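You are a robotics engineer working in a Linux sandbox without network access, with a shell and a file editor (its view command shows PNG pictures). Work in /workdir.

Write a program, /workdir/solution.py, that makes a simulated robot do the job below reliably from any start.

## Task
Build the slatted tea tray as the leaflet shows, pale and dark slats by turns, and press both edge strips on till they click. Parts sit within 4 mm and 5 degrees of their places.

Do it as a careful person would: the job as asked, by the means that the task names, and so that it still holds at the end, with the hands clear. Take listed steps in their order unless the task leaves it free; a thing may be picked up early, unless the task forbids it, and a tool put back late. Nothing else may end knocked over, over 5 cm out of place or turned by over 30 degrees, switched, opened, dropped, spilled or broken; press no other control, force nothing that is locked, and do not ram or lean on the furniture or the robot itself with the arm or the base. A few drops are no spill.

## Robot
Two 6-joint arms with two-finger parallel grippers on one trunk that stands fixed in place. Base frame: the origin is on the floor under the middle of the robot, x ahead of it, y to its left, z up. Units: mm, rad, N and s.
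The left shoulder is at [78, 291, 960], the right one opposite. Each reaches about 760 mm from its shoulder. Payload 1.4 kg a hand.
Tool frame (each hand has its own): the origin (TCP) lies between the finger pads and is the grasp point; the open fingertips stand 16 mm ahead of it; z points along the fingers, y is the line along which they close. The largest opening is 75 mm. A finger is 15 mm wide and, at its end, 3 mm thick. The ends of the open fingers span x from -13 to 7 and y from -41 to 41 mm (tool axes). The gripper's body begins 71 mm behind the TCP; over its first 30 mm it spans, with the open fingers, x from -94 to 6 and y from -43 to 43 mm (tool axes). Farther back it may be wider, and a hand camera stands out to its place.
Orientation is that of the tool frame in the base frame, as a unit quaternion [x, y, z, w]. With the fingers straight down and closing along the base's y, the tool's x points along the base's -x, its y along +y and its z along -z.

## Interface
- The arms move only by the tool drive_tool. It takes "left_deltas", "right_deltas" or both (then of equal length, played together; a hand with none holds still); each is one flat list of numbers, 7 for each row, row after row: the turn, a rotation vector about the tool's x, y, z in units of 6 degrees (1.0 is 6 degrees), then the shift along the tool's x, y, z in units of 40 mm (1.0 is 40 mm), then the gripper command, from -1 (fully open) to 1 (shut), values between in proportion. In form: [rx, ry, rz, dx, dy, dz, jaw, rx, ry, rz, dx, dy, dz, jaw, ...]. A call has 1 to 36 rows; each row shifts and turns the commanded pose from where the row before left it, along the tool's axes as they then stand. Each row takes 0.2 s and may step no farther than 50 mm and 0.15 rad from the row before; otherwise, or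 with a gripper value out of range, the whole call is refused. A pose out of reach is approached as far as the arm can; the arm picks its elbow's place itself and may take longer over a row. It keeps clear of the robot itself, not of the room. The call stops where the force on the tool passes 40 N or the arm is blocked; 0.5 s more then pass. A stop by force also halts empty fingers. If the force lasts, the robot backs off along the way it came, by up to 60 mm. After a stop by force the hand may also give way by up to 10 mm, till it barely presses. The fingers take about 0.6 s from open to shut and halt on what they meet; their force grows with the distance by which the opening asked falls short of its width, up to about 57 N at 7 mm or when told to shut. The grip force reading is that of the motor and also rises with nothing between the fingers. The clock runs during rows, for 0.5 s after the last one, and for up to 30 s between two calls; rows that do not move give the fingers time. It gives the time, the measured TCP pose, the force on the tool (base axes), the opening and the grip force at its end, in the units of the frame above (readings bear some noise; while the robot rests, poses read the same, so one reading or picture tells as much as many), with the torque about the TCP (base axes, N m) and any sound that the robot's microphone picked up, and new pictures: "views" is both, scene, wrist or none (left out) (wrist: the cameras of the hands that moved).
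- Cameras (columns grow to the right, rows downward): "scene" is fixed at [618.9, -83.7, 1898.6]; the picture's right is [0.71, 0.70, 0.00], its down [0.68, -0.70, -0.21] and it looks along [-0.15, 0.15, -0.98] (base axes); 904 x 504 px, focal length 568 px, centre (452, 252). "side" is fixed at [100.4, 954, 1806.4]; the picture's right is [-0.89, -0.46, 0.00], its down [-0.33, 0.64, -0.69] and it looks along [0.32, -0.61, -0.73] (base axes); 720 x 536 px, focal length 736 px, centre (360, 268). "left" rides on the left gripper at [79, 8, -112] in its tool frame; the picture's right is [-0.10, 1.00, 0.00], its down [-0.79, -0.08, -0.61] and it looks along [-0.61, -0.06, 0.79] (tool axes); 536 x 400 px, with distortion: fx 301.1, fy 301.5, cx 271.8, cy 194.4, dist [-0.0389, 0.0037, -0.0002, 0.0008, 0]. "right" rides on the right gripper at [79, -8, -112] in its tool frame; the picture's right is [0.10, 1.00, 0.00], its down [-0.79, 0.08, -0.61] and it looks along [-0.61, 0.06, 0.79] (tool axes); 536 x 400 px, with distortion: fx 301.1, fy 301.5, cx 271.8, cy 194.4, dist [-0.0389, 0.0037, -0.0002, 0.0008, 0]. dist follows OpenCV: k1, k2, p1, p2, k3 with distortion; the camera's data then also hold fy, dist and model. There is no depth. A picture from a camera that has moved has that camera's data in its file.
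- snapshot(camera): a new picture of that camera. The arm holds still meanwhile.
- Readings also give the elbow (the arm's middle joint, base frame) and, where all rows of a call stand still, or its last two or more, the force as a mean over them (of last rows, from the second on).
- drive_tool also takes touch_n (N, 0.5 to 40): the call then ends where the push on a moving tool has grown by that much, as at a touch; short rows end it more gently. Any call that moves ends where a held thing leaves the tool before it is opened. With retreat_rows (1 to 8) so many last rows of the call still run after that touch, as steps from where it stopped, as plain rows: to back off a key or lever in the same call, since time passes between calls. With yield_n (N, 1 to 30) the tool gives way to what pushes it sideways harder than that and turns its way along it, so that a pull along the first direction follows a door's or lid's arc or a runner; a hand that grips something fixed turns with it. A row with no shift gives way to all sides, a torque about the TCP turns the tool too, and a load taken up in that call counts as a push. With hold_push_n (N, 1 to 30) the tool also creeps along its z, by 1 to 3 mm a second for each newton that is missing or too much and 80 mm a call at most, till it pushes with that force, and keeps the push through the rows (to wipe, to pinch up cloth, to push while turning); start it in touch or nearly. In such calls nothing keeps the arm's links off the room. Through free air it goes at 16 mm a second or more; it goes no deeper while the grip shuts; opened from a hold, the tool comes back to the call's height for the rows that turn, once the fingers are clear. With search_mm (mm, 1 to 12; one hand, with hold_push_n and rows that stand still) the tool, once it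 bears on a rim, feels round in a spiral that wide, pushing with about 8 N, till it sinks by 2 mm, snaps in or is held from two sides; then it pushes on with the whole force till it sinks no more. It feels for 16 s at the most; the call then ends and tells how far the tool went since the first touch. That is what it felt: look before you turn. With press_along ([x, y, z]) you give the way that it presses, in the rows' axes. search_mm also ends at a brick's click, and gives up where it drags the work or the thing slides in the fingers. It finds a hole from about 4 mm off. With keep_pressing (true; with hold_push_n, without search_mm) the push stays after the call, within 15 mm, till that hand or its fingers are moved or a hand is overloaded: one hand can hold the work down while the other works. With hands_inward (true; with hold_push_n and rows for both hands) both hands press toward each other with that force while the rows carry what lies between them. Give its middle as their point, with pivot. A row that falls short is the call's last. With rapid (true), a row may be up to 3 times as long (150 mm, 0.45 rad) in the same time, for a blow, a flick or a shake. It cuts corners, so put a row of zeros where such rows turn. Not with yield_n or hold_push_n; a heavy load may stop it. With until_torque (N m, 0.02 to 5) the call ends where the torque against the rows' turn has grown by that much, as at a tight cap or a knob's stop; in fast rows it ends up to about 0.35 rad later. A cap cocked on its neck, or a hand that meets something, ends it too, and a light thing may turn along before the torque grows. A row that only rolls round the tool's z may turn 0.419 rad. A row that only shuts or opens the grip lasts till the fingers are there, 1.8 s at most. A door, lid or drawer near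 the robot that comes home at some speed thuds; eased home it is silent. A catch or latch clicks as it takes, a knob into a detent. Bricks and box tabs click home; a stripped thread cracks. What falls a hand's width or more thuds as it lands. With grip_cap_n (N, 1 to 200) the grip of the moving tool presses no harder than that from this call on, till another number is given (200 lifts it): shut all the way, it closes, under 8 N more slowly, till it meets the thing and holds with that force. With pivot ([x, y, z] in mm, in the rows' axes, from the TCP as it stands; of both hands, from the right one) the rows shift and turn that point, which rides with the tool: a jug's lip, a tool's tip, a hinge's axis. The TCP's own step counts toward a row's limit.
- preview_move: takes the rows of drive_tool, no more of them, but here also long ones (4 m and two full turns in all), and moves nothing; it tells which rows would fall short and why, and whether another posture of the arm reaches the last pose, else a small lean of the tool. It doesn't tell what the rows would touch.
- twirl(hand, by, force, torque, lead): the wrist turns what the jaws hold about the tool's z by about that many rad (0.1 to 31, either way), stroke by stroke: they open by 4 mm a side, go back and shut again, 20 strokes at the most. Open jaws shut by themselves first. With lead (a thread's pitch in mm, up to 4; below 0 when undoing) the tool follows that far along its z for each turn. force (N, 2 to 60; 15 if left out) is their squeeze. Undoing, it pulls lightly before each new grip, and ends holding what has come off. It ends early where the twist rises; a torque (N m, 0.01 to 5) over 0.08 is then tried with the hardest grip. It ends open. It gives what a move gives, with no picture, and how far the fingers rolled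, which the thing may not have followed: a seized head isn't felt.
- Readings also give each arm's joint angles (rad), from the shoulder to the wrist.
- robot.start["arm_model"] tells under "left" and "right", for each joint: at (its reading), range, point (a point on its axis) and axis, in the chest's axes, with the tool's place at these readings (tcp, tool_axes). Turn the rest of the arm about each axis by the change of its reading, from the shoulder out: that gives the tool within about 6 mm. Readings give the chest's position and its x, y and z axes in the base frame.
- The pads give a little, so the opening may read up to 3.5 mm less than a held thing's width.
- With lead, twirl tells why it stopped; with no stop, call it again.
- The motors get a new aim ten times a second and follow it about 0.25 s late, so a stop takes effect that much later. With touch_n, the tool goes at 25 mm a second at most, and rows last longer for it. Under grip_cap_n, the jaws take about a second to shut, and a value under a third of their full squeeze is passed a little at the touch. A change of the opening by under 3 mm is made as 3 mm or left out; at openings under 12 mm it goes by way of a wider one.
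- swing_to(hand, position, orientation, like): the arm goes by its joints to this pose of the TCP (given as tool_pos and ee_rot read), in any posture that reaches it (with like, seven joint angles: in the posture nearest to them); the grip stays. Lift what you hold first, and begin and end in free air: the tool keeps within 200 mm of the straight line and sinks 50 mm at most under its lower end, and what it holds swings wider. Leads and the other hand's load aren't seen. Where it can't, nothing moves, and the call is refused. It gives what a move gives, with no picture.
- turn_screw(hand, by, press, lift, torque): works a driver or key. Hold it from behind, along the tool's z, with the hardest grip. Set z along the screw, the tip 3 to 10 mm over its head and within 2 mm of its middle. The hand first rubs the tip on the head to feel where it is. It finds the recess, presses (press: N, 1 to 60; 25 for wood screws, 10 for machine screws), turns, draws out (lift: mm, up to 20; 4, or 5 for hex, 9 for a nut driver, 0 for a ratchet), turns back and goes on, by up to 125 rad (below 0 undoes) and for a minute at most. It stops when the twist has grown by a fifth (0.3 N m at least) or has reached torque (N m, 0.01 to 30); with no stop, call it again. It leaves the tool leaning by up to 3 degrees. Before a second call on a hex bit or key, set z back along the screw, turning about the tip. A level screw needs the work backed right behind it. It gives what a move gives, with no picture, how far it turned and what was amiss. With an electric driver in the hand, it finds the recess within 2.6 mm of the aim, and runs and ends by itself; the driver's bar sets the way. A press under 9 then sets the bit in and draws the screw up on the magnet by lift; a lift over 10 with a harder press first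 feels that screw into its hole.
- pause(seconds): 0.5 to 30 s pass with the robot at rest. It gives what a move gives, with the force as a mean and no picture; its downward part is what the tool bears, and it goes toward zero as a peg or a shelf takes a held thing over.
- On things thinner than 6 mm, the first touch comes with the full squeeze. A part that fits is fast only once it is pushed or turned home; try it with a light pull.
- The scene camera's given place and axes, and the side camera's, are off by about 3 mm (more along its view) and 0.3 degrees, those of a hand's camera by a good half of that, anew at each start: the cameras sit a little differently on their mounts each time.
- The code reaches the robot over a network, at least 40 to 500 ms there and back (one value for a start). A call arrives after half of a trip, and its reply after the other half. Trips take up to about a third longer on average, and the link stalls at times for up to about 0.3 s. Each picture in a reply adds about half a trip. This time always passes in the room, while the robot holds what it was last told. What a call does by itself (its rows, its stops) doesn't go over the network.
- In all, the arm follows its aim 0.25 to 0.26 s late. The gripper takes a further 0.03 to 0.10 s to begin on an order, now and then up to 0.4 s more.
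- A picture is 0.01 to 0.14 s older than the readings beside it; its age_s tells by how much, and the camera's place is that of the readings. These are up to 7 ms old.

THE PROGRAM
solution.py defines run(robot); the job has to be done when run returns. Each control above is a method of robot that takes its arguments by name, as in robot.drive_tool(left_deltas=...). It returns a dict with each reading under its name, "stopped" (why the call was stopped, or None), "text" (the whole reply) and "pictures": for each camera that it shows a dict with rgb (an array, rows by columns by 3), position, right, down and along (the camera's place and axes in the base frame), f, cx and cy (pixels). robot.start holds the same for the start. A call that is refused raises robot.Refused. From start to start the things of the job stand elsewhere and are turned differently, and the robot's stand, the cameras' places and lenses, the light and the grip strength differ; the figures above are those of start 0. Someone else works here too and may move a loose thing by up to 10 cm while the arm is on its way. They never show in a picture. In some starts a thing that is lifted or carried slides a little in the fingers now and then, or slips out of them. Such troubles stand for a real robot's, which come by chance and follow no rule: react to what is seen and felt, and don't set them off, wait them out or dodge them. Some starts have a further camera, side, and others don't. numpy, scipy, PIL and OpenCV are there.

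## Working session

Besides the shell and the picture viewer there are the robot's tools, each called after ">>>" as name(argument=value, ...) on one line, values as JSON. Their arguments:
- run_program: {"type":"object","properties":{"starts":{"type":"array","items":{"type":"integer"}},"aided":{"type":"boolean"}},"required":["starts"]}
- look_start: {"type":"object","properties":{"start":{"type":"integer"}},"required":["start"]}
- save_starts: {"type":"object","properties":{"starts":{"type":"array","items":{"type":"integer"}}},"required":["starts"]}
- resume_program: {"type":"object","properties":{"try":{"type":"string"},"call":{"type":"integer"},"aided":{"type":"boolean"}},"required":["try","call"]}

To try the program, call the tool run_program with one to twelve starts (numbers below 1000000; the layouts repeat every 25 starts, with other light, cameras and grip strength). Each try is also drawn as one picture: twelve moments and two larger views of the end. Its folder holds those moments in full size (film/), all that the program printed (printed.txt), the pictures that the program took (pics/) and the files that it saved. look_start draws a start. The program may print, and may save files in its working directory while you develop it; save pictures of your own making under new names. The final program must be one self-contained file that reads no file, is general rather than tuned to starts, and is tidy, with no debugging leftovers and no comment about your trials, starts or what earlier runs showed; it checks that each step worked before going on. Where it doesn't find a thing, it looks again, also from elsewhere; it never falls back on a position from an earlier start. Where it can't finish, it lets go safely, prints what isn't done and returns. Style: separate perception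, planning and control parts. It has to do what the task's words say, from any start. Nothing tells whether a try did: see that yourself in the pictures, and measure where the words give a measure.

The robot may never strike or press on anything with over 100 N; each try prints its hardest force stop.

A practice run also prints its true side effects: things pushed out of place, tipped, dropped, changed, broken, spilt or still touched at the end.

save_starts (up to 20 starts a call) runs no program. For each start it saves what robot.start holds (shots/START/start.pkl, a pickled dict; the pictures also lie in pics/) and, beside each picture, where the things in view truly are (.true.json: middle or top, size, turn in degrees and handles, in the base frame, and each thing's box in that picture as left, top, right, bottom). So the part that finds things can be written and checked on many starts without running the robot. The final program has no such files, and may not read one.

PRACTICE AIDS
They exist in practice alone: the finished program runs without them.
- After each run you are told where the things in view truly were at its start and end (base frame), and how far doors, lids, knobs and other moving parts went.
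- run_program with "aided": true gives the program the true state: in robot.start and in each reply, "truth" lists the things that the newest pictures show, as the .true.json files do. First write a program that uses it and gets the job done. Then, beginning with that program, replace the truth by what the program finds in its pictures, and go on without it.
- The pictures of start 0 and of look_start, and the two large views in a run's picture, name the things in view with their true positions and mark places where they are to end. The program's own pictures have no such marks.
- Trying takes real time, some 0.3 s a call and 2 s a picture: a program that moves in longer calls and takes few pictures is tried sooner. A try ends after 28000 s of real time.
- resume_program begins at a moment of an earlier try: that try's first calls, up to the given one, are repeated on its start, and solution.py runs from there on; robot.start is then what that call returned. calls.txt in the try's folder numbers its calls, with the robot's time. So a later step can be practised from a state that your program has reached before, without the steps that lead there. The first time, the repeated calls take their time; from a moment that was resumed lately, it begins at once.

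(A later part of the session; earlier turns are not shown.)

```bash
cd /workdir && cat src/g_plan.py src/h_control.py
```

```text
# ======================================================================================
# Planning: grasps, free spots and pushes
# ======================================================================================

HALF_TURN = flat_pose(0, 0, 0, np.pi)
CLEAR_Z = TABLE_Z + PEG_Z + 16
FAR = 1e3


def clearance(world, tool, opening, ignore=(), rises=(0, 25, 50)):
    """The least distance from a hand, coming straight down to a pose, to the things round it."""
    points = transform(tool, hand_points(opening))
    if world.foreign[cells_of(points)].any():
        return -FAR
    least = transform(tool, BODY_POINTS)[:, 2].min() - TABLE_Z
    points = np.vstack([points + rise * UP for rise in rises])
    points = points[points[:, 2] < CLEAR_Z]
    for part in world.known():
        if part not in ignore and part.state != HELD and len(points):
            local = transform(inverse(part.pose), points)
            local = local[part.shape.bounds.depth(local) < 10]
            least = min(least, part.shape.depth(local).min()) if len(local) else least
    return least


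def shortfall(value, enough, least):
    """A cost that grows from 0 where there is enough to 1 at the least, and is infinite below."""
    return np.inf if value < least else max(0.0, (enough - value) / (enough - least)) ** 2


@dataclass(frozen=True)
class Grasp:
    """The fingers across a part, so far from its middle toward the hand's camera."""

    hand: Hand
    kind: Kind
    offset: float
    pitch: float

    @property
    def tool(self):
        """The tool's pose in the part's frame."""
        height = self.kind.tips_z + 16 * np.cos(self.pitch) + 7 * np.sin(self.pitch)
        return pose((-self.offset - 12 * np.sin(self.pitch), 0, height), hand_axes(0, self.pitch))

    @property
    def cost(self):
        return ((self.pitch - 12 * DEG) / (22 * DEG)) ** 2 + 0.6 * (self.offset / self.kind.grip_range) ** 2


@dataclass
class Stance:
    """A grasp at one pose of a part, with the opening that fits there."""

    grasp: Grasp
    where: np.ndarray
    opening: float
    cost: float

    @property
    def tool(self):
        return self.where @ self.grasp.tool


def usual_grasps(world, kind):
    return [Grasp(hand, kind, share * kind.grip_range, pitch) for hand in world.hands
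            for share in (-0.5, 0, 0.33, 0.66, 1) for pitch in np.arange(5 * DEG, kind.most_pitch + 0.01, 5 * DEG)]


def awkward_grasps(world, kind):
    """Grasps that will do to bring a part nearer: also by its end, and with the hand leaning far."""
    end = kind.grip_range if kind is PAN else min(kind.size[0] / 2 - 12, 90)
    return [Grasp(hand, kind, share * end, pitch * DEG) for hand in world.hands
            for share in (-1, -0.6, -0.3, 0, 0.3, 0.6, 0.8, 1) for pitch in (5, 15, 25, 32, 38, 43, 47)]


def stance(world, part, grasp, where, gaps, least_room, rise=0.0):
    """The better of the two ways round to have this grasp on the part at a pose, or None."""
    options = []
    for turned in (where, where @ HALF_TURN):
        tool = turned @ grasp.tool
        if grasp.hand.kinematics.solve(tool)[1] < -25:
            continue
        room = grasp.hand.room(tool)
        room = min(room, grasp.hand.room(shifted(tool, rise * UP))) if rise and room >= least_room else room
        for gap in gaps if room >= least_room else ():
            opening = grasp.kind.grip_width + 2 * gap
            clear = clearance(world, tool, opening, [part])
            cost = 2 * shortfall(room, 22, least_room) + shortfall(clear, 5, 1) + 0.08 * (gaps[0] - gap)
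            options.append(Stance(grasp, turned, opening, cost))
            if clear > 5:
                break
    return min((option for option in options if option.cost < np.inf), key=lambda option: option.cost, default=None)


def taking(world, part, grasp, where=None):
    return stance(world, part, grasp, part.pose if where is None else where, (9, 6, 4), 4)


def setting(world, part, grasp, where, rise=0.0):
    return stance(world, part, grasp, where, (4,), 8, rise)


def place_pose(world, kind, place):
    return world.frame.pose @ kind.places[place]


def seating(world, part, grasp, place):
    rise = part.kind.entry_z + 5 - part.kind.places[place][2, 3]
    return setting(world, part, grasp, place_pose(world, part.kind, place), rise)


@dataclass
class Transfer:
    """One hand takes a part and sets it down: in a place of the frame, or on the table."""

    part: Part
    take: Stance
    leave: Stance
    place: int = None

    @property
    def cost(self):
        return self.take.cost + self.leave.cost + self.take.grasp.cost


def cheapest(options):
    return min(options, key=lambda option: option.cost, default=None)


def uncovered(world, parts):
    """Those of the parts that no other one lies on."""
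    return [part for part in parts if not any(other.pose[2, 3] > part.pose[2, 3] + 6 and
                                              (other.footprint() & part.footprint()).any()
                                              for other in world.those(LOOSE))]


def plan_direct(world, kind, places):
    """The easiest way to bring a loose part of this kind straight into one of these places."""
    parts, options = uncovered(world, world.those(LOOSE, kind)), []
    for grasp in usual_grasps(world, kind) if parts else ():
        takes = [(part, take) for part in parts for take in [taking(world, part, grasp)] if take]
        for place in places if takes else ():
            leave = seating(world, parts[0], grasp, place)
            options += [Transfer(part, take, leave, place) for part, take in takes if leave]
    return cheapest(options)


def plan_move(world, part, where):
    """The easiest way to lay a part at a pose on the table."""
    pairs = ((taking(world, part, grasp), grasp) for grasp in usual_grasps(world, part.kind))
    pairs = [(take, setting(world, part, grasp, where)) for take, grasp in pairs if take]
    return cheapest([Transfer(part, take, leave) for take, leave in pairs if leave])


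def free_spots(world, part, margin):
    """Poses on the table where the part would lie this far from all else."""
    free = np.minimum(world.free_distance([part]) - margin, distance_inside(world.table) - 12)
    spots = GRID[::6, ::6].reshape(-1, 2)
    spine = np.linspace(-0.5, 0.5, 13) * (part.kind.size[0] - part.kind.size[1])
    for yaw in np.arange(0, np.pi, 15 * DEG):
        line = spots[:, None] + np.outer(spine, (np.cos(yaw), np.sin(yaw)))
        for x, y in spots[free[cells_of(line)].min(axis=1) > part.kind.size[1] / 2]:
            yield flat_pose(x, y, TABLE_Z, yaw)


def plan_put_down(world, hand):
    """The nearest free spot where a hand can lay its load, as it holds it."""
    part = hand.load
    grip = inverse(part.node.local)
    spots = [where @ turn for where in free_spots(world, part, 14) for turn in (np.eye(4), HALF_TURN)]

    def effort(where):
        radius, turn = np.linalg.norm(where[:2, 3] - hand.kinematics.base), wrap(yaw_of(where) - yaw_of(part.pose))
        return ((radius - 450) / 90) ** 2 + turn ** 2 + np.linalg.norm((where - part.pose)[:2, 3]) / 200

    for where in sorted(spots, key=effort)[:600]:
        if hand.room(where @ grip) > 12 and clearance(world, where @ grip, part.kind.grip_width + 12) > 4:
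            return where
    return None


def plan_relay(world, part, places):
    """A way to lay a part where a hand can take it on to one of the places."""
    takes = [take for grasp in awkward_grasps(world, part.kind) for take in [taking(world, part, grasp)] if take]
    takes = sorted(takes, key=lambda take: take.cost + 0.5 * take.grasp.cost)[:3]
    seats = [seating(world, part, grasp, place) for grasp in usual_grasps(world, part.kind) for place in places]
    seats = sorted(filter(None, seats), key=lambda seat: seat.cost + seat.grasp.cost)[:3]
    if not takes or not seats:
        return None

    def awkwardness(where):
        total = np.linalg.norm((where - part.pose)[:2, 3]) / 400
        for grasp in (takes[0].grasp, seats[0].grasp):
            out = where[:2, 3] - grasp.hand.kinematics.base
            total += ((np.linalg.norm(out) - 450) / 90) ** 2 + 0.3 * np.sin(yaw_of(where) - np.arctan2(*out[::-1])) ** 2
        return total

    options = []
    for where in sorted(free_spots(world, part, 22), key=awkwardness)[:400]:
        onward = cheapest(filter(None, (taking(world, part, seat.grasp, where) for seat in seats)))
        for take in takes if onward else ():
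            leave = setting(world, part, take.grasp, where)
            if leave:
                options.append((leave.cost + onward.cost + take.cost + 0.02 * len(options), Transfer(part, take, leave)))
                break
        if len(options) >= 20:
            break
    return min(options, key=lambda option: option[0])[1] if options else None


def front_spot(world, strips):
    """Where a strip lies along the table's front edge, before the frame."""
    free = np.minimum(world.free_distance(strips + [world.frame]) - 6, distance_inside(world.table) - 7)
    spine = np.c_[np.zeros(19), np.linspace(-140, 140, 19)]
    sideways = sorted(np.arange(-60, 61, 10), key=abs)
    for x, shift in itertools.product(np.arange(GRID[0, 0, 0], world.frame.pose[0, 3], 2.0), sideways):
        y = world.frame.pose[1, 3] + shift
        if free[cells_of(spine + (x, y))].min() > STRIP.size[1] / 2:
            return flat_pose(x, y, TABLE_Z, 90 * DEG)
    return None


def frame_spot(world):
    """The pose nearest the robot to which the frame can be drawn, square to it, leaving finger room."""
    frame, options = world.frame, []
    yaw = yaw_of(frame.pose) + wrap(90 * DEG - yaw_of(frame.pose), np.pi)
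    wanted = {STRIP: 26, BEARER: 22}
    gaps = [(distance_inside(~part.footprint()), wanted.get(part.kind, 8), 3 if part.kind is STRIP else 1)
            for part in world.those(LOOSE) if part is not frame]
    gaps += [(distance_inside(world.table), 10, 3), (distance_inside(~world.foreign), 10, 3)]
    body = np.stack(np.meshgrid(np.linspace(-150, 150, 31), np.linspace(-91, 91, 19), [0]), axis=-1).reshape(-1, 3)
    x, y = frame.pose[:2, 3]
    for nearer, aside in itertools.product(np.arange(0, 300, 4), np.arange(-40, 41, 5)):
        where = flat_pose(x - nearer, y + aside, TABLE_Z, yaw)
        cells = cells_of(transform(where, body))
        crowding = sum(weight * max(0, gap - distance[cells].min()) for distance, gap, weight in gaps)
        options.append((max(x - nearer, 420) + 0.15 * abs(aside) + 0.1 * abs(y + aside) + 1.5 * crowding, where))
    return min(options, key=lambda option: option[0])[1]


def plan_pull(world, goal):
    """The hand, and its pose in the frame's axes, that best draws the frame by a long wall."""
    options = []
    for hand, side, along, turn, pitch in itertools.product(world.hands, SIDES, (-30, 0, 30), (0, np.pi), (10, 18, 25, 32)):
        grip = pose((along, side * (INNER_Y + 91) / 2, WALL_Z - 10), hand_axes(turn, pitch * DEG))
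        room = min(hand.room(where @ grip) for where in (world.frame.pose, goal))
        if room > 4 and clearance(world, world.frame.pose @ grip, 40, [world.frame]) > 2:
            options.append((2 * shortfall(room, 22, 4) + (along / 30) ** 2 + (pitch / 30) ** 2, hand, grip))
    return min(options, key=lambda option: option[0])[1:] if options else None


def fingertips_at(point, axes):
    return pose(point - axes @ TIP, axes)


@dataclass
class Push:
    """The shut fingertips go down at one pose and then along the table by a shift."""

    hand: Hand
    tool: np.ndarray
    shift: np.ndarray
    cost: float


def plan_hook(world, part):
    """A push that brings a part which lies beyond any grasp nearer: from behind it, or else on its end."""
    hand = min(world.hands, key=lambda hand: np.linalg.norm(part.pose[:2, 3] - hand.kinematics.base))
    out = np.r_[part.pose[:2, 3] - hand.kinematics.base, 0]
    along, across = (part.pose[:3, k] * np.sign(part.pose[:3, k] @ out) for k in (0, 1))
    length, width = part.kind.size[:2] / 2
    radius, out = np.linalg.norm(out), unit(out)
    slant = along @ out
    pushes = [(-share * length * along + (width + behind) * across, -unit(across + out), reach, cost + extra)
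              for behind, extra in ((11, 0), (7, 0.6), (4, 1.5))
              for share, reach, cost in ((0, np.clip(radius - 460, 50, 130), 6 * slant ** 2), (0.35, 80, 1.5), (0.75, 60, 2))]
    pushes += [(end * (length + 14) * along - 2 * across, -unit(end * along + 0.6 * across), 55, 6 + end * slant)
               for end in SIDES]
    options = []
    for (offset, way, reach, cost), lean, spin in itertools.product(pushes, range(10, 62, 3), (-85, 85)):
        point = part.pose[:3, 3] + offset + 4.5 * UP
        heading = np.arctan2(*(point[:2] - hand.kinematics.base)[::-1])
        tool = fingertips_at(point, hand_axes(heading, lean * DEG) @ rotation((0, 0, spin * DEG)))
        if hand.kinematics.solve(tool)[1] < -25 or way @ tool[:3, 0] < -0.5:
            continue
        cost += shortfall(hand.room(tool), 12, 2) + (lean / 40) ** 2
        if cost < np.inf:
            clear = min(clearance(world, shifted(tool, share * reach * way), 0, [part]) for share in (0, 0.5))
            options.append(Push(hand, tool, reach * way, cost + shortfall(clear, 5, 0)))
    return cheapest([option for option in options if option.cost < np.inf])


def plan_press(world, point):
    """The hand and pose whose shut fingertips press most squarely on a point."""
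    options = []
    for hand, yaw, pitch in itertools.product(world.hands, range(-60, 61, 30), range(8, 41, 4)):
        heading = np.arctan2(*(point[:2] - hand.kinematics.base)[::-1])
        axes = hand_axes(heading, pitch * DEG) @ rotation((0, 0, yaw * DEG))
        tool = fingertips_at(point, axes)
        cost = shortfall(hand.room(tool), 25, 6) + (pitch / 20) ** 2 + (yaw / 90) ** 2
        options.append(Push(hand, tool, -UP, cost))
    return cheapest([option for option in options if option.cost < np.inf])


def park_pose(hand):
    return hand.kinematics.from_polar(hand.side * 62 * DEG, 250, 990, 0, 5 * DEG)


def watch_pose(hand, point, distance=290.0):
    """A pose from which the hand's camera looks at a point from the hand's own side."""
    bearing = -hand.side * 58 * DEG
    position = point[:2] - distance * np.array([np.cos(bearing), np.sin(bearing)])
    return pose(np.r_[position, TABLE_Z + 190], hand_axes(bearing, 28 * DEG))


def lookout_poses(world, hand):
    """Poses from which a hand's camera surveys its half of the table."""
    y = world.frame.pose[1, 3] if world.frame.state != LOST else 0.0
    return [pose((x, y + hand.side * aside, TABLE_Z + height), hand_axes(-hand.side * yaw * DEG, pitch * DEG))
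            for x, aside, height, yaw, pitch in ((390, 130, 200, 30, 10), (420, 230, 150, 85, 15), (500, 270, 200, 0, 25))]


# ======================================================================================
# Control: moving one arm
# ======================================================================================

class Mishap(Exception):
    """A step did not turn out as it should."""


def eased(count):
    """Shares of a way, for a move that starts and ends gently."""
    shares = np.arange(1, count + 1) / count
    return shares * shares * (3 - 2 * shares)


def miss_between(actual, wanted):
    """The shift and the turn, in base axes, from one pose to another."""
    return np.r_[wanted[:3, 3] - actual[:3, 3], rotation_vector(wanted[:3, :3] @ actual[:3, :3].T)]


def nudged(matrix, miss):
    return pose(matrix[:3, 3] + miss[:3], rotation(miss[3:]) @ matrix[:3, :3])


class Arm:
    """Moves a hand to true poses. The trim makes up for what friction and load keep it short by."""

    def __init__(self, robot, hand):
        self.robot, self.hand = robot, hand
        self.command, self.trim, self.jaw = hand.reading, np.zeros(6), -1.0
        self.force, self.heard = np.zeros(3), ""

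    def drive(self, commands, rests=0):
        """Sends the commanded pose through these, and then rests so many rows."""
        rows = []
        for command in commands:
            step = step_between(self.command, command)
            count = int(max(np.linalg.norm(step[:3]) / 46, np.linalg.norm(step[3:]) / 0.14)) + 1
            for _ in range(count):
                step = step_between(self.command, command) / count
                rows.append([*step[3:] / (6 * DEG), *step[:3] / 40, self.jaw])
                self.command, count = self.command @ step_pose(step), count - 1
        rows += [[0] * 6 + [self.jaw]] * rests
        self.heard = ""
        for first in range(0, len(rows), 36):
            deltas = [float(number) for row in rows[first:first + 36] for number in row]
            self._check(self.robot.drive_tool(**{self.hand.name + "_deltas": deltas}, views="none"))

    def _check(self, reply):
        hand = self.hand
        hand.note(hand.reading_in(reply))
        hand.opening, self.force = reply[hand.name + "_opening"], np.array(reply[hand.name + "_wrist_force"])
        self.heard += reply["text"]
        trouble = reply["stopped"] or ("out of reach" if "out of reach" in reply["text"] else None)
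        if trouble:
            self.command, self.trim = hand.reading, np.zeros(6)
        if hand.load and ("left the tool" in reply["text"] or hand.opening < hand.load.kind.grip_width - 5):
            trouble = f"the {hand.load.kind.name} slipped out"
            hand.drop_load()
        if trouble:
            raise Mishap(f"{hand.name} arm: {trouble}")

    def set_opening(self, opening):
        """The fingers go there with the next move."""
        self.jaw = float(np.clip(1 - opening / 37.5, -1, 1))

    def open_to(self, opening):
        self.set_opening(opening)
        self.drive([], rests=3)

    def _reachable(self, command):
        command = self.hand.kinematics.within_reach(command, 0.5)
        if command is None:
            raise Mishap(f"the {self.hand.name} arm cannot reach")
        return command

    def _command_for(self, tool):
        return self._reachable(nudged(self.hand.calibration.reading_for(tool), self.trim))

    def _line(self, start, end, pace):
        step = step_between(start, end)
        count = int(np.ceil(max(np.linalg.norm(step[:3]) / pace, np.linalg.norm(step[3:]) / 0.06, 1)))
        return [self._reachable(blend(start, end, share)) for share in eased(count + (count > 1))]

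    def slide(self, tool, pace=12.0, rests=0):
        """Goes in a straight line, at so many mm a row."""
        self.drive(self._line(self.command, self._command_for(tool), pace), rests)

    def _raised(self, tool):
        """The pose, lifted if need be till the hand and its load clear all that is on the table."""
        points = hand_points(0)
        if self.hand.load:
            points = np.vstack([points, transform(self.hand.load.node.local, self.hand.load.shape.bounds.corners)])
        return shifted(tool, max(0, CLEAR_Z - transform(tool, points)[:, 2].min()) * UP)

    def rise(self):
        self.slide(self._raised(self.hand.pose), pace=16)

    def travel(self, tool):
        """Rises, and swings over to a pose, or to over it if it lies low."""
        kinematics, calibration = self.hand.kinematics, self.hand.calibration
        commands = []
        if self._raised(self.hand.pose)[2, 3] > self.hand.pose[2, 3] + 4:
            commands = self._line(self.command, self._command_for(self._raised(self.hand.pose)), 16)
        self.trim = np.zeros(6)
        goal = kinematics.within_reach(calibration.reading_for(self._raised(tool)), 7)
        if goal is None:
            raise Mishap(f"the {self.hand.name} arm cannot reach")
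        start, end = kinematics.polar(commands[-1] if commands else self.command), kinematics.polar(goal)
        way = np.abs(end - start)
        count = int(max(np.linalg.norm(way[:3] * (500, 1, 1)) / 28, np.linalg.norm(way[3:]) / 0.085)) + 3
        commands += [self._reachable(kinematics.from_polar(*(start + share * (end - start)))) for share in eased(count)]
        self.drive(commands, rests=1)
        miss = miss_between(self.hand.reading, self.command)
        if np.linalg.norm(miss[:3]) > 11 or np.linalg.norm(miss[3:]) > 2 * DEG:
            self.command = self.hand.reading

    def settle(self, tool, shift=1.0, turn=0.4 * DEG, tries=4, upright=2.0, gain=0.8):
        """Trims the command till the hand is at the pose. Height and tilt count less by upright."""
        for attempt in range(tries + 1):
            miss = miss_between(self.hand.pose, tool)
            weighed = miss / (1, 1, upright, upright, upright, 1)
            if np.linalg.norm(weighed[:3]) < shift and np.linalg.norm(weighed[3:]) < turn:
                return True
            if attempt < tries:
                self.drive(self._line(self.command, self._reachable(nudged(self.command, gain * miss)), 10))
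                self.trim = miss_between(self.hand.calibration.reading_for(tool), self.command)
        return False

    @property
    def lag(self):
        """How far the hand stands over its command."""
        return self.hand.reading[2, 3] - self.command[2, 3]

    def steer(self, tool, drop, gain=0.7):
        """Trims toward a pose in all but height, while the command goes down by the drop."""
        miss = gain * miss_between(self.hand.pose, tool)
        miss[2] = -drop
        self.drive(self._line(self.command, self._reachable(nudged(self.command, miss)), 5))
        self.trim = miss_between(self.hand.reading, self.command)

    def sway(self, centre, steps):
        """Moves the command through these steps of a pose that rides with the hand, and back."""
        local, start = inverse(self.hand.pose) @ centre, self.command
        self.drive([self._reachable(start @ local @ step @ inverse(local)) for step in steps] + [start])

    def relax(self):
        """Brings the command back to where the hand is, so that it stops pushing."""
        self.trim = np.zeros(6)
        self.drive(self._line(self.command, self.hand.reading, 10))

    def picture(self):
        """A picture of the hand's camera, once the arm is still."""
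        hand = self.hand
        for _ in range(4):
            picture = self.robot.snapshot(camera=hand.name)["pictures"][hand.name]
            reading = camera_pose(picture) @ inverse(hand.mount)
            moved = np.linalg.norm((reading - hand.reading)[:3, 3])
            hand.note(reading)
            if moved < 1.0:
                break
        return picture
```

```bash
cd /workdir && cat src/i_job.py; cat dev/trace.py dev/state.py dev/b dev/mkres.py
```

```text
# ======================================================================================
# Control: the hands' skills
# ======================================================================================

class Worker:
    """Carries out plans, looking before and after each step."""

    def __init__(self, robot):
        self.robot, self.world = robot, World(robot.start)
        self.arms = {hand: Arm(robot, hand) for hand in self.world.hands}

    def other(self, hand):
        return next(each for each in self.world.hands if each is not hand)

    def look(self, *hands, lengthwise=None):
        return self.world.look({hand: self.arms[hand].picture() for hand in hands}, lengthwise)

    def look_for(self, part, *hands):
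        """Looks, and makes sure that the part is where it is thought to be."""
        if not (self.look(*hands, lengthwise=None if part.kind is FRAME else part) and self.world.sees(part)):
            raise Mishap(f"the {part.kind.name} is not where it was")

    def go(self, hand, tool):
        if np.linalg.norm((hand.pose - tool)[:3, 3]) > 25:
            self.arms[hand].travel(tool)

    def park(self, hand):
        self.go(hand, park_pose(hand))

    def approach(self, hand, tool):
        """Goes over a pose, after the other hand has made way."""
        other = self.other(hand)
        if hand.side * (tool[1, 3] - other.pose[1, 3]) < 200 and np.linalg.norm((tool - other.pose)[:2, 3]) < 330:
            self.park(other)
        self.arms[hand].travel(tool)

    def survey(self):
        """Finds all that lies loose: with the fixed cameras, and what these miss with the hands' own."""
        world = self.world
        for hand in world.hands:
            self.park(hand)
        for part in world.those(LOOSE):
            part.state = LOST
        for name in world.cameras:
            if world.those(LOST):
                world.survey(world.fixed_view(name, self.robot.snapshot(camera=name)["pictures"][name]))
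        if world.those(LOST):
            self.look_round()

    def look_round(self):
        """Each hand looks over its half of the table, which also calibrates it."""
        world = self.world
        for hand in world.hands:
            self.arms[hand].set_opening(75)
            for tool in lookout_poses(world, hand):
                self.arms[hand].travel(tool)
                picture = self.arms[hand].picture()
                if world.look({hand: picture}) and world.those(LOST):
                    world.survey(world.hand_view(hand, picture))
            self.park(hand)

    def recover(self):
        """Frees both hands after a mishap, and finds out how things stand."""
        for hand, arm in self.arms.items():
            arm.relax()
            if not hand.load and arm.jaw > 0.9 and hand.opening > 4:
                arm.open_to(hand.opening + 12)
            arm.rise()
        for hand in self.world.hands:
            if hand.load:
                self.put_down(hand)
        self.survey()

    def put_down(self, hand):
        where = plan_put_down(self.world, hand)
        if where is None:
            raise Mishap(f"there is no room to lay the {hand.load.kind.name} down")
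        self.lay_down(hand, where)

    def take(self, part, stance):
        hand, kind = stance.grasp.hand, part.kind
        arm = self.arms[hand]
        part.node.local = stance.where

        def tool(rise=0.0):
            return shifted(part.pose @ stance.grasp.tool, rise * UP)

        arm.set_opening(stance.opening)
        self.approach(hand, tool())
        self.look_for(part, hand)
        arm.slide(tool(kind.size[2] + 8), rests=1)
        self.look_for(part, hand)
        arm.settle(tool(kind.size[2] + 8), 1.5, 1.0 * DEG)
        arm.slide(tool(), pace=8)
        arm.settle(tool(), 2.0, 1.2 * DEG, tries=3, upright=0.7)
        if hand.pose[2, 3] > tool()[2, 3] + 4:
            raise Mishap(f"the fingers did not get down round the {kind.name}")
        arm.open_to(0)
        if abs(hand.opening - kind.grip_width) > 4:
            raise Mishap(f"the fingers did not close on the {kind.name}")
        held = inverse(hand.pose) @ part.pose
        across = np.array([0, np.sign(held[1, 1]), 0])
        along = unit(held[:3, 0] * (1, 0, 1))
        held = pose(held[:3, 3] * (1, 0, 1), np.c_[along, across, np.cross(along, across)])
        part.put(HELD, hand.pose @ held, spread((2.0, 1.2, 1.5), (1.2, 1.5, 0.7)), hand.node)
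        hand.load = part

    def tool_for(self, hand, where):
        """The tool's pose that has its load at a pose."""
        return where @ inverse(hand.load.node.local)

    def let_go(self, hand, opening):
        part, hand.load = hand.load, None
        self.arms[hand].open_to(opening)
        return part

    def lay_down(self, hand, where):
        """Sets the load on the table, or on what lies there, and lets go."""
        arm, part = self.arms[hand], hand.load
        self.approach(hand, self.tool_for(hand, where))
        self.look(hand, lengthwise=part)
        arm.slide(self.tool_for(hand, shifted(where, 8 * UP)))
        arm.settle(self.tool_for(hand, shifted(where, 8 * UP)), 1.5, 0.7 * DEG)
        arm.slide(self.tool_for(hand, shifted(where, -2.5 * UP)), pace=5)
        rest = flat_pose(*part.pose[:2, 3], where[2, 3], yaw_of(part.pose))
        self.let_go(hand, part.kind.grip_width + 10).put(LOOSE, rest, lying(3, 2))
        arm.rise()
        self.look_for(part, hand)

    def carry_out(self, transfer):
        hand = transfer.take.grasp.hand
        self.take(transfer.part, transfer.take)
        if transfer.place is None:
            self.lay_down(hand, transfer.leave.where)
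        else:
            self.seat(hand, transfer)

    def seat(self, hand, transfer):
        """Lines the load up over its place in the frame, works it in, and lets go."""
        world, arm, part = self.world, self.arms[hand], hand.load
        kind, watcher = part.kind, self.other(hand)
        local = kind.places[transfer.place]
        if transfer.leave.where[:3, 0] @ (world.frame.pose @ local)[:3, 0] < 0:
            local = local @ HALF_TURN
        entry = kind.entry_z - local[2, 3]
        arm.travel(self._over(hand, local, 0))
        self.arms[watcher].set_opening(75)
        self.go(watcher, watch_pose(watcher, world.frame.pose[:3, 3]))
        self._look_at_load(hand)
        for _ in range(4):
            self._line_up(hand, local, entry + 4)
            if self._work_in(hand, local, entry):
                self._look_at_load(hand)
                if self._is_in(part, local):
                    break
            arm.relax()
            arm.slide(self._over(hand, local, entry + 24), pace=8)
        else:
            raise Mishap(f"the {kind.name} does not go in")
        arm.relax()
        rest = world.frame.pose @ shifted(local, kind.rest_z * UP)
        self.let_go(hand, transfer.leave.opening).put(SEATED, rest, spread((1.5, 1.0, 2.0), (1.5, 1.0, 0.7)), world.frame.node)
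        part.place = transfer.place
        arm.rise()
        self.look_for(part, hand, watcher)

    def _look_at_load(self, hand):
        part = hand.load
        if not (self.look(hand, self.other(hand), lengthwise=part) and self.world.sees(self.world.frame)):
            raise Mishap("the frame is not where it was")
        if not self.world.sees(part):
            raise Mishap(f"the {part.kind.name} has shifted in the fingers")

    def offsets(self, part, local):
        """How far the part's two ends lie from where they belong: along, across and up."""
        ends = np.outer(SIDES, (part.kind.size[0] / 2, 0, 0))
        return transform(inverse(self.world.frame.pose @ local) @ part.pose, ends) - ends

    def _over(self, hand, local, height):
        """The tool's pose that has its load so high over a place."""
        return self.tool_for(hand, shifted(self.world.frame.pose @ local, height * UP))

    def _line_up(self, hand, local, height):
        """Comes down to a height over a place, and steers till both cameras show the load in line."""
        arm, part = self.arms[hand], hand.load
        play = np.array(part.kind.play)

        def in_line(share):
            offsets = self.offsets(part, local)
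            return ((np.abs(offsets[:, :2]) < np.maximum(share * play, 0.5)).all() and offsets[:, 2].min() < height + 2.5
                    and np.ptp(offsets[:, 2]) < 2.5)

        for _ in range(4):
            for _ in range(5):
                if not in_line(0.5):
                    arm.steer(self._over(hand, local, height), max(0, 0.8 * (self.offsets(part, local)[:, 2].min() - height)))
            self._look_at_load(hand)
            if in_line(0.9):
                break

    def _is_in(self, part, local):
        offsets = self.offsets(part, local)
        return (np.abs(offsets[:, :2]) < 3.5).all() and offsets[:, 2].max() < part.kind.rest_z + part.kind.leeway

    def _work_in(self, hand, local, entry):
        """Lowers the load with a light push, and wiggles it where it catches."""
        arm, part = self.arms[hand], hand.load
        kind, free_lag, wiggles = part.kind, arm.lag, 0
        for _ in range(16):
            heights = self.offsets(part, local)[:, 2]
            pushing = arm.lag - free_lag
            if heights.mean() < kind.rest_z - 1.5 or (pushing > 3 and heights.max() < kind.rest_z + kind.leeway):
                return True
            if pushing < 4.5:
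                inside = heights.max() < entry - 10
                drop = max(heights.min() - kind.rest_z, 6) if inside else 7 - max(pushing, 0)
                arm.steer(self._over(hand, local, heights.mean()), drop, gain=0.4 if pushing < 2 else 0)
            elif wiggles < 3:
                wiggles += 1
                self._wiggle(hand, 1.5 + 1.5 * wiggles)
            else:
                break
        return False

    def _wiggle(self, hand, size):
        phases = np.linspace(0, 2 * np.pi, 31)[1:]
        turn = 2 * size / hand.load.kind.size[0]
        self.arms[hand].sway(hand.load.pose, [flat_pose(0.6 * size * np.sin(2 * phase), size * np.sin(3 * phase), 0,
                                                        turn * np.sin(phase)) for phase in phases])

    def pull_frame(self, goal):
        """Grips a long wall of the frame and slides it over the table to the goal."""
        world, frame = self.world, self.world.frame
        plan = plan_pull(world, goal)
        if plan is None:
            raise Mishap("no hand reaches the frame")
        hand, grip = plan
        arm = self.arms[hand]
        arm.set_opening(40)
        self.approach(hand, frame.pose @ grip)
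        self.look_for(frame, hand)
        arm.slide(frame.pose @ grip, pace=10)
        arm.settle(frame.pose @ grip, 2.5, 1.5 * DEG, tries=2)
        arm.open_to(0)
        if abs(hand.opening - (91 - INNER_Y)) > 4:
            raise Mishap("the fingers did not close on the frame's wall")
        held = inverse(hand.pose) @ frame.pose
        arm.slide(goal @ grip, pace=6)
        arm.settle(goal @ grip, 6.0, 2 * DEG, tries=2, upright=4, gain=0.9)
        arm.relax()
        reached = hand.pose @ held
        frame.put(LOOSE, flat_pose(*reached[:2, 3], TABLE_Z, yaw_of(reached)), lying(5, 3))
        arm.open_to(36)
        arm.rise()
        self.look_for(frame, hand)

    def hook(self, part):
        """Draws a part nearer with the shut fingertips."""
        push = plan_hook(self.world, part)
        if push is None:
            raise Mishap(f"a {part.kind.name} is out of reach")
        hand = push.hand
        arm = self.arms[hand]
        arm.set_opening(0)
        self.approach(hand, push.tool)
        for rise in (35, 18):
            self.look_for(part, hand)
            push = plan_hook(self.world, part) or push
            arm.slide(shifted(push.tool, rise * UP), pace=8, rests=2)
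        arm.settle(shifted(push.tool, 18 * UP), 2.0, 1.5 * DEG)
        arm.slide(shifted(push.tool, -2 * UP), pace=5, rests=1)
        arm.slide(shifted(push.tool, push.shift - 2 * UP), pace=7)
        arm.slide(shifted(hand.pose, -6 * unit(push.shift) + 25 * UP))
        self.survey()

    def press_strip(self, part):
        """Presses the strip beside each peg till it clicks home."""
        for end in SIDES:
            spot = np.array([end * (PEG_X - 14), 0, STRIP.size[2]])
            push = plan_press(self.world, transform(part.pose, spot))
            if push is None:
                raise Mishap("no hand reaches the edge strip")
            arm = self.arms[push.hand]
            arm.set_opening(0)
            self.approach(push.hand, push.tool)
            self.look_for(part, push.hand)
            tool = fingertips_at(transform(part.pose, spot), push.tool[:3, :3])
            arm.slide(shifted(tool, 8 * UP))
            arm.settle(shifted(tool, 8 * UP), 2.0, 1.5 * DEG)
            for depth in range(12, 70, 7):
                arm.slide(shifted(tool, -depth * UP), pace=4)
                if "click" in arm.heard or arm.force[2] > 31:
                    break
            arm.slide(shifted(tool, 10 * UP), pace=10)
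            part.sigma = spread((1, 1, 4), (1.5, 2, 0.5))
            arm.rise()
            self.look_for(part, push.hand)


# ======================================================================================
# The job
# ======================================================================================

class Job:
    MOST_STEPS, MOST_MISHAPS = 120, 30

    def __init__(self, robot):
        self.worker = Worker(robot)
        self.world = self.worker.world
        self.pulls = 0

    def open_places(self, kind):
        filled = [part.place for part in self.world.those(SEATED, kind)]
        return [place for place in range(kind.count) if place not in filled]

    def make_room(self):
        """One step toward having the frame where the hands reach all of it. Tells whether one was needed."""
        world, worker = self.world, self.worker
        if world.frame.pose[0, 3] < 480 or self.pulls >= 3:
            return False
        strips = sorted(world.those(LOOSE, STRIP), key=lambda part: (part.pose[2, 3] > TABLE_Z + 6, part.pose[0, 3]))
        front = front_spot(world, strips)
        for strip in strips if front is not None else ():
            if strip.pose[0, 3] > front[0, 3] + 10:
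                spot = front if strip is strips[0] else shifted(strips[0].pose, STRIP.size[2] * UP)
                transfer = plan_move(world, strip, spot)
                if transfer:
                    worker.carry_out(transfer)
                    return True
        goal = frame_spot(world)
        if goal[0, 3] > world.frame.pose[0, 3] - 20:
            return False
        self.pulls += 1
        worker.pull_frame(goal)
        return True

    def advance(self, kind):
        """One step toward having a further part of this kind in the frame."""
        world, places = self.world, self.open_places(kind)
        parts = sorted(uncovered(world, world.those(LOOSE, kind)), key=lambda part: part.pose[0, 3])
        if not parts:
            raise Mishap(f"a {kind.name} is not to be seen")
        transfer = plan_direct(world, kind, places) or plan_relay(world, parts[0], places)
        if transfer is None:
            self.worker.hook(parts[0])
            return
        self.worker.carry_out(transfer)
        if kind is STRIP and transfer.place is not None:
            self.worker.press_strip(transfer.part)

    def step(self):
        """Does the next thing. Tells whether there was one."""
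        if self.world.frame.state == LOST:
            raise Mishap("the frame is not to be seen")
        kinds = [kind for kind in LEAFLET_ORDER if self.open_places(kind)]
        if kinds and not self.make_room():
            self.advance(kinds[0])
        return bool(kinds)

    def do(self):
        self.worker.survey()
        self.worker.look_round()
        mishaps, upset = 0, False
        for _ in range(self.MOST_STEPS):
            try:
                if upset:
                    self.worker.recover()
                upset = False
                if not self.step():
                    break
            except Mishap as mishap:
                print(f"Setback: {mishap}")
                mishaps, upset = mishaps + 1, True
                if mishaps > self.MOST_MISHAPS:
                    break
        for hand in self.world.hands:
            self.worker.park(hand)


def run(robot):
    Job(robot).do()
import pickle, time, traceback, os
np.set_printoptions(precision=1, suppress=True, linewidth=220)
_T={'t':0,'n':0,'calls':0,'depth':0,'w':None,'looks':[]}
_L=open('trace.txt','w') if __name__!='__main__' and 'Rec' not in globals() and os.environ.get('OFFLINE') is None else None
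def _p(*a): print('%6.1f #%d'%(_T['t'],_T['calls']),' '*_T['depth'],*a,file=_L,flush=True)
def _d(P): return '(%.1f %.1f %.1f|%.1f)'%(*P[:3,3],yaw_of(P)/DEG)
def _s(x):
    if isinstance(x,Part): return x.kind.name+_d(x.pose)
    if isinstance(x,(Hand,Kind)): return x.name
    if isinstance(x,Transfer): return '%s %s off%.0f p%.0f open%.0f ->%s pl%s c%.1f/%.1f'%(_s(x.part),x.take.grasp.hand.name,x.take.grasp.offset,x.take.grasp.pitch/DEG,x.take.opening,_d(x.leave.where),x.place,x.take.cost,x.leave.cost)
    if isinstance(x,Push): return 'push %s %s %s by %s c%.1f'%(x.hand.name,x.tool[:3,3],np.array(hand_angles(x.tool[:3,:3]))/DEG,x.shift,x.cost)
    if isinstance(x,np.ndarray) and x.shape==(4,4): return _d(x)
    if isinstance(x,float): return '%.1f'%x
    return str(x) if isinstance(x,(int,bool,np.bool_,str)) else ''
def _trace(cls,name,after=None):
    f=getattr(cls,name)
    def g(self,*a,**k):
        if not after: _p(name,*[_s(x) for x in a])
        _T['depth']+=1
        try: r=f(self,*a,**k)
        except Mishap as e:
            if not hasattr(e,'told'): e.told=1; _p('MISHAP',e)
            raise
        finally: _T['depth']-=1
        if after: after(self,r,*a,**k)
        return r
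    setattr(cls,name,g)
for n in ('survey','look_round','carry_out','pull_frame','hook','press_strip','_wiggle','_work_in','recover','put_down'): _trace(Worker,n)
def _after_drive(self,r,*a,**k):
    h=self.hand; e=miss_between(self.command,h.reading); line=''
    w=_T['w']
    if h.load and _T.get('local') is not None: line=str(w.offsets(h.load,_T['local']).ravel())
    snd=[l for l in self.heard.split('\n') if l and not l.startswith(('left','right','chest','t:'))]
    _p('.',h.name[0],h.pose[:3,3],'e',e[:3],e[3:]/DEG,'F',self.force,'o%.1f'%h.opening,line,*snd)
_trace(Arm,'drive',_after_drive)
_off=Worker._over
def _over(self,hand,local,*a): _T['local']=local; return _off(self,hand,local,*a)
Worker._over=_over
_lg=Worker.let_go
def _let(self,*a): _T['local']=None; _T['last']=a[0].load; return _lg(self,*a)
Worker.let_go=_let
_acc=World._accept
def _accept(self,views,outlines):
    ch={h.name[0]:step_between(h.node.mean,h.node.local) for h in views}
    im=overlay(views,outlines)
    mv={p:step_between(p.node.mean,p.node.local) for p in self.known()}
    r=_acc(self,views,outlines); _T['n']+=1
    cv2.imwrite('look%03d.jpg'%_T['n'],im)
    line=' '.join('%s%s%s'%(k,v[:3],v[3:]/DEG) for k,v in ch.items())
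    ms=' '.join('%s%d'%(p.kind.name[:2],p.match*100)+('*' if np.linalg.norm(mv[p][:3])>1.5 else '') for p in self.known() if p.match is not None and (p.match<0.75 or p.state==HELD or p.kind is FRAME or np.linalg.norm(mv[p][:3])>1.5))
    for p in self.those(SEATED):
        if p.match is not None and p is _T.get('last'): line+=' seat%s'%_T['w'].offsets(p,p.kind.places[p.place] if (p.node.local[:3,0]@p.kind.places[p.place][:3,0])>0 else p.kind.places[p.place]@HALF_TURN).ravel()
    for h in views:
        if h.load:
            line+=' grip%s%s'%(mv[h.load][:3],mv[h.load][3:]/DEG)
            if _T.get('local') is not None: line+=' off'+str(_T['w'].offsets(h.load,_T['local']).ravel())
    _p('LOOK',_T['n'],'ok' if r else 'FAILED',line,ms)
    return r
World._accept=_accept
_tk=Worker.take
def _take(self,*a): _T['last']=None; return _tk(self,*a)
Worker.take=_take
_lk=World.look
def _look(self,pictures,lengthwise=None):
    _T['looks'].append((dump_world(self),{h.name:dict(p,rgb=int(p['rgb'].sum())) for h,p in pictures.items()},self.parts.index(lengthwise) if lengthwise else None))
    return _lk(self,pictures,lengthwise)
World.look=_look
_trace(World,'survey',lambda self,r,v:_p('SURVEY',*[_s(p) if p.state==LOOSE else p.state for p in self.parts]))
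_ph=plan_hook
def plan_hook(*a):
    r=_ph(*a); _p(_s(r)); return r
class _Robot:
    def __init__(s,r): s.r=r; s.start=r.start; s.Refused=r.Refused
    def __getattr__(s,n):
        def g(**k):
            r=getattr(s.r,n)(**k); _T['calls']+=1; _T['t']=r.get('t',_T['t']); return r
        return g
_wi=Worker.__init__
def _init(self,robot): _wi(self,robot); _T['w']=self
Worker.__init__=_init
Job.MOST_MISHAPS=5
_run=run
def run(robot):
    t=time.time()
    try: _run(_Robot(robot))
    except Exception as e: _p(traceback.format_exc()); print('EXC',repr(e))
    w=_T['w'].world
    pickle.dump((robot.start,_T['looks'],dump_world(w)),open('looks.pkl','wb'))
    print('END cpu %.0f wall %.0f'%(time.process_time(),time.time()-t),[p.state for p in w.parts].count(SEATED),'seated')
def dump_world(w):
    nodes=[None,w.frame.node]+[h.node for h in w.hands]
    return dict(parts=[(p.state,p.node.local,p.sigma,nodes.index(p.node.parent),p.place) for p in w.parts],
      hands=[(h.calibration.faults.copy(),h.calibration.covariance.copy(),h.calibration.play,h.calibration.reading,h.opening,w.parts.index(h.load) if h.load else None,h.camera.local) for h in w.hands],
      cams={k:(n.local,n.mean,n.covariance) for k,n in w.cameras.items()},
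      masks=[None if m is None else np.packbits(m) for m in (w.table,w.foreign,w.ground)])
def load_world(w,d):
    nodes=[None,w.frame.node]+[h.node for h in w.hands]
    for p,(st,loc,sg,par,pl) in zip(w.parts,d['parts']):
        p.state,p.sigma,p.node.parent,p.place=st,sg,nodes[par],pl; p.node.expect(loc,sg)
    for h,(f,c,pl,r,o,l,cam) in zip(w.hands,d['hands']):
        k=h.calibration; k.faults,k.covariance,k.play,k.reading=f.copy(),c.copy(),pl,r; h.opening=o; h.load=None if l is None else w.parts[l]
        h.node.local=k.true_pose(r); h.camera.local=cam
    for k,(l,m,c) in d['cams'].items(): w.cameras[k].local=l
    w.table,w.foreign,w.ground=[None if m is None else np.unpackbits(m)[:GRID.shape[0]*GRID.shape[1]].reshape(GRID.shape[:2])>0 for m in d['masks']]
def overlay(views,outlines,scale=1.5):
    ims=[]
    for v in views.values():
        im=np.clip(v.image,0,255).astype(np.uint8)[...,::-1].copy(); im=cv2.resize(im,None,fx=scale,fy=scale)
        for o in outlines:
            if o.view is v:
                for q,w,e in zip(o.geometry()[1],o.weights,o.misses()):
                    cv2.circle(im,tuple(int(c) for c in ((q+0.5)*scale-0.5)*16),14,(0,255,0) if w>0 and abs(e)<0.6 else (255,255,0) if w>0 and abs(e)<1.2 else (0,0,255),-1,cv2.LINE_AA,4)
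        ims.append(im)
    return np.hstack(ims)
#!/bin/bash
cd /workdir; python3 dev/build.py dev/state.py dev/trace.py $@; python3 -m pyflakes solution.py 2>/dev/null | grep -v redefin | head
# mkres.py run look|end extra.py : builds a solution that resumes with the recorded state
import sys,glob,pickle,base64,zlib,subprocess
d=glob.glob('/workdir/runs/%s*'%sys.argv[1])[0]
start,looks,end=pickle.load(open(d+'/looks.pkl','rb'))
st=end if sys.argv[2]=='end' else looks[int(sys.argv[2])-1][0]
start=dict(start); start['pictures']={k:dict(p,rgb=None) for k,p in start['pictures'].items()}
blob=base64.b64encode(zlib.compress(pickle.dumps((start,st)))).decode()
open('/tmp/res_head.py','w').write('''
import base64,zlib
def resumed(robot):
    start,st=pickle.loads(zlib.decompress(base64.b64decode("%s")))
    now=robot.start; robot=_Robot(robot); robot.start=start
    job=Job(robot); load_world(job.world,st)
    now=robot.pause(seconds=0.5)
    for h,a in job.worker.arms.items():
        h.note(h.reading_in(now)); a.command=h.reading; h.opening=now[h.name+'_opening']; a.set_opening(0 if h.load else h.opening)
    return job
def run(robot):
    job=resumed(robot)
    try: go(job)
    except Exception as e: _p(traceback.format_exc()); print('EXC',repr(e))
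    pickle.dump((job.worker.robot.start,_T['looks'],dump_world(job.world)),open('looks.pkl','wb'))
'''%blob)
subprocess.run(['/workdir/dev/b','/tmp/res_head.py']+sys.argv[3:])
```

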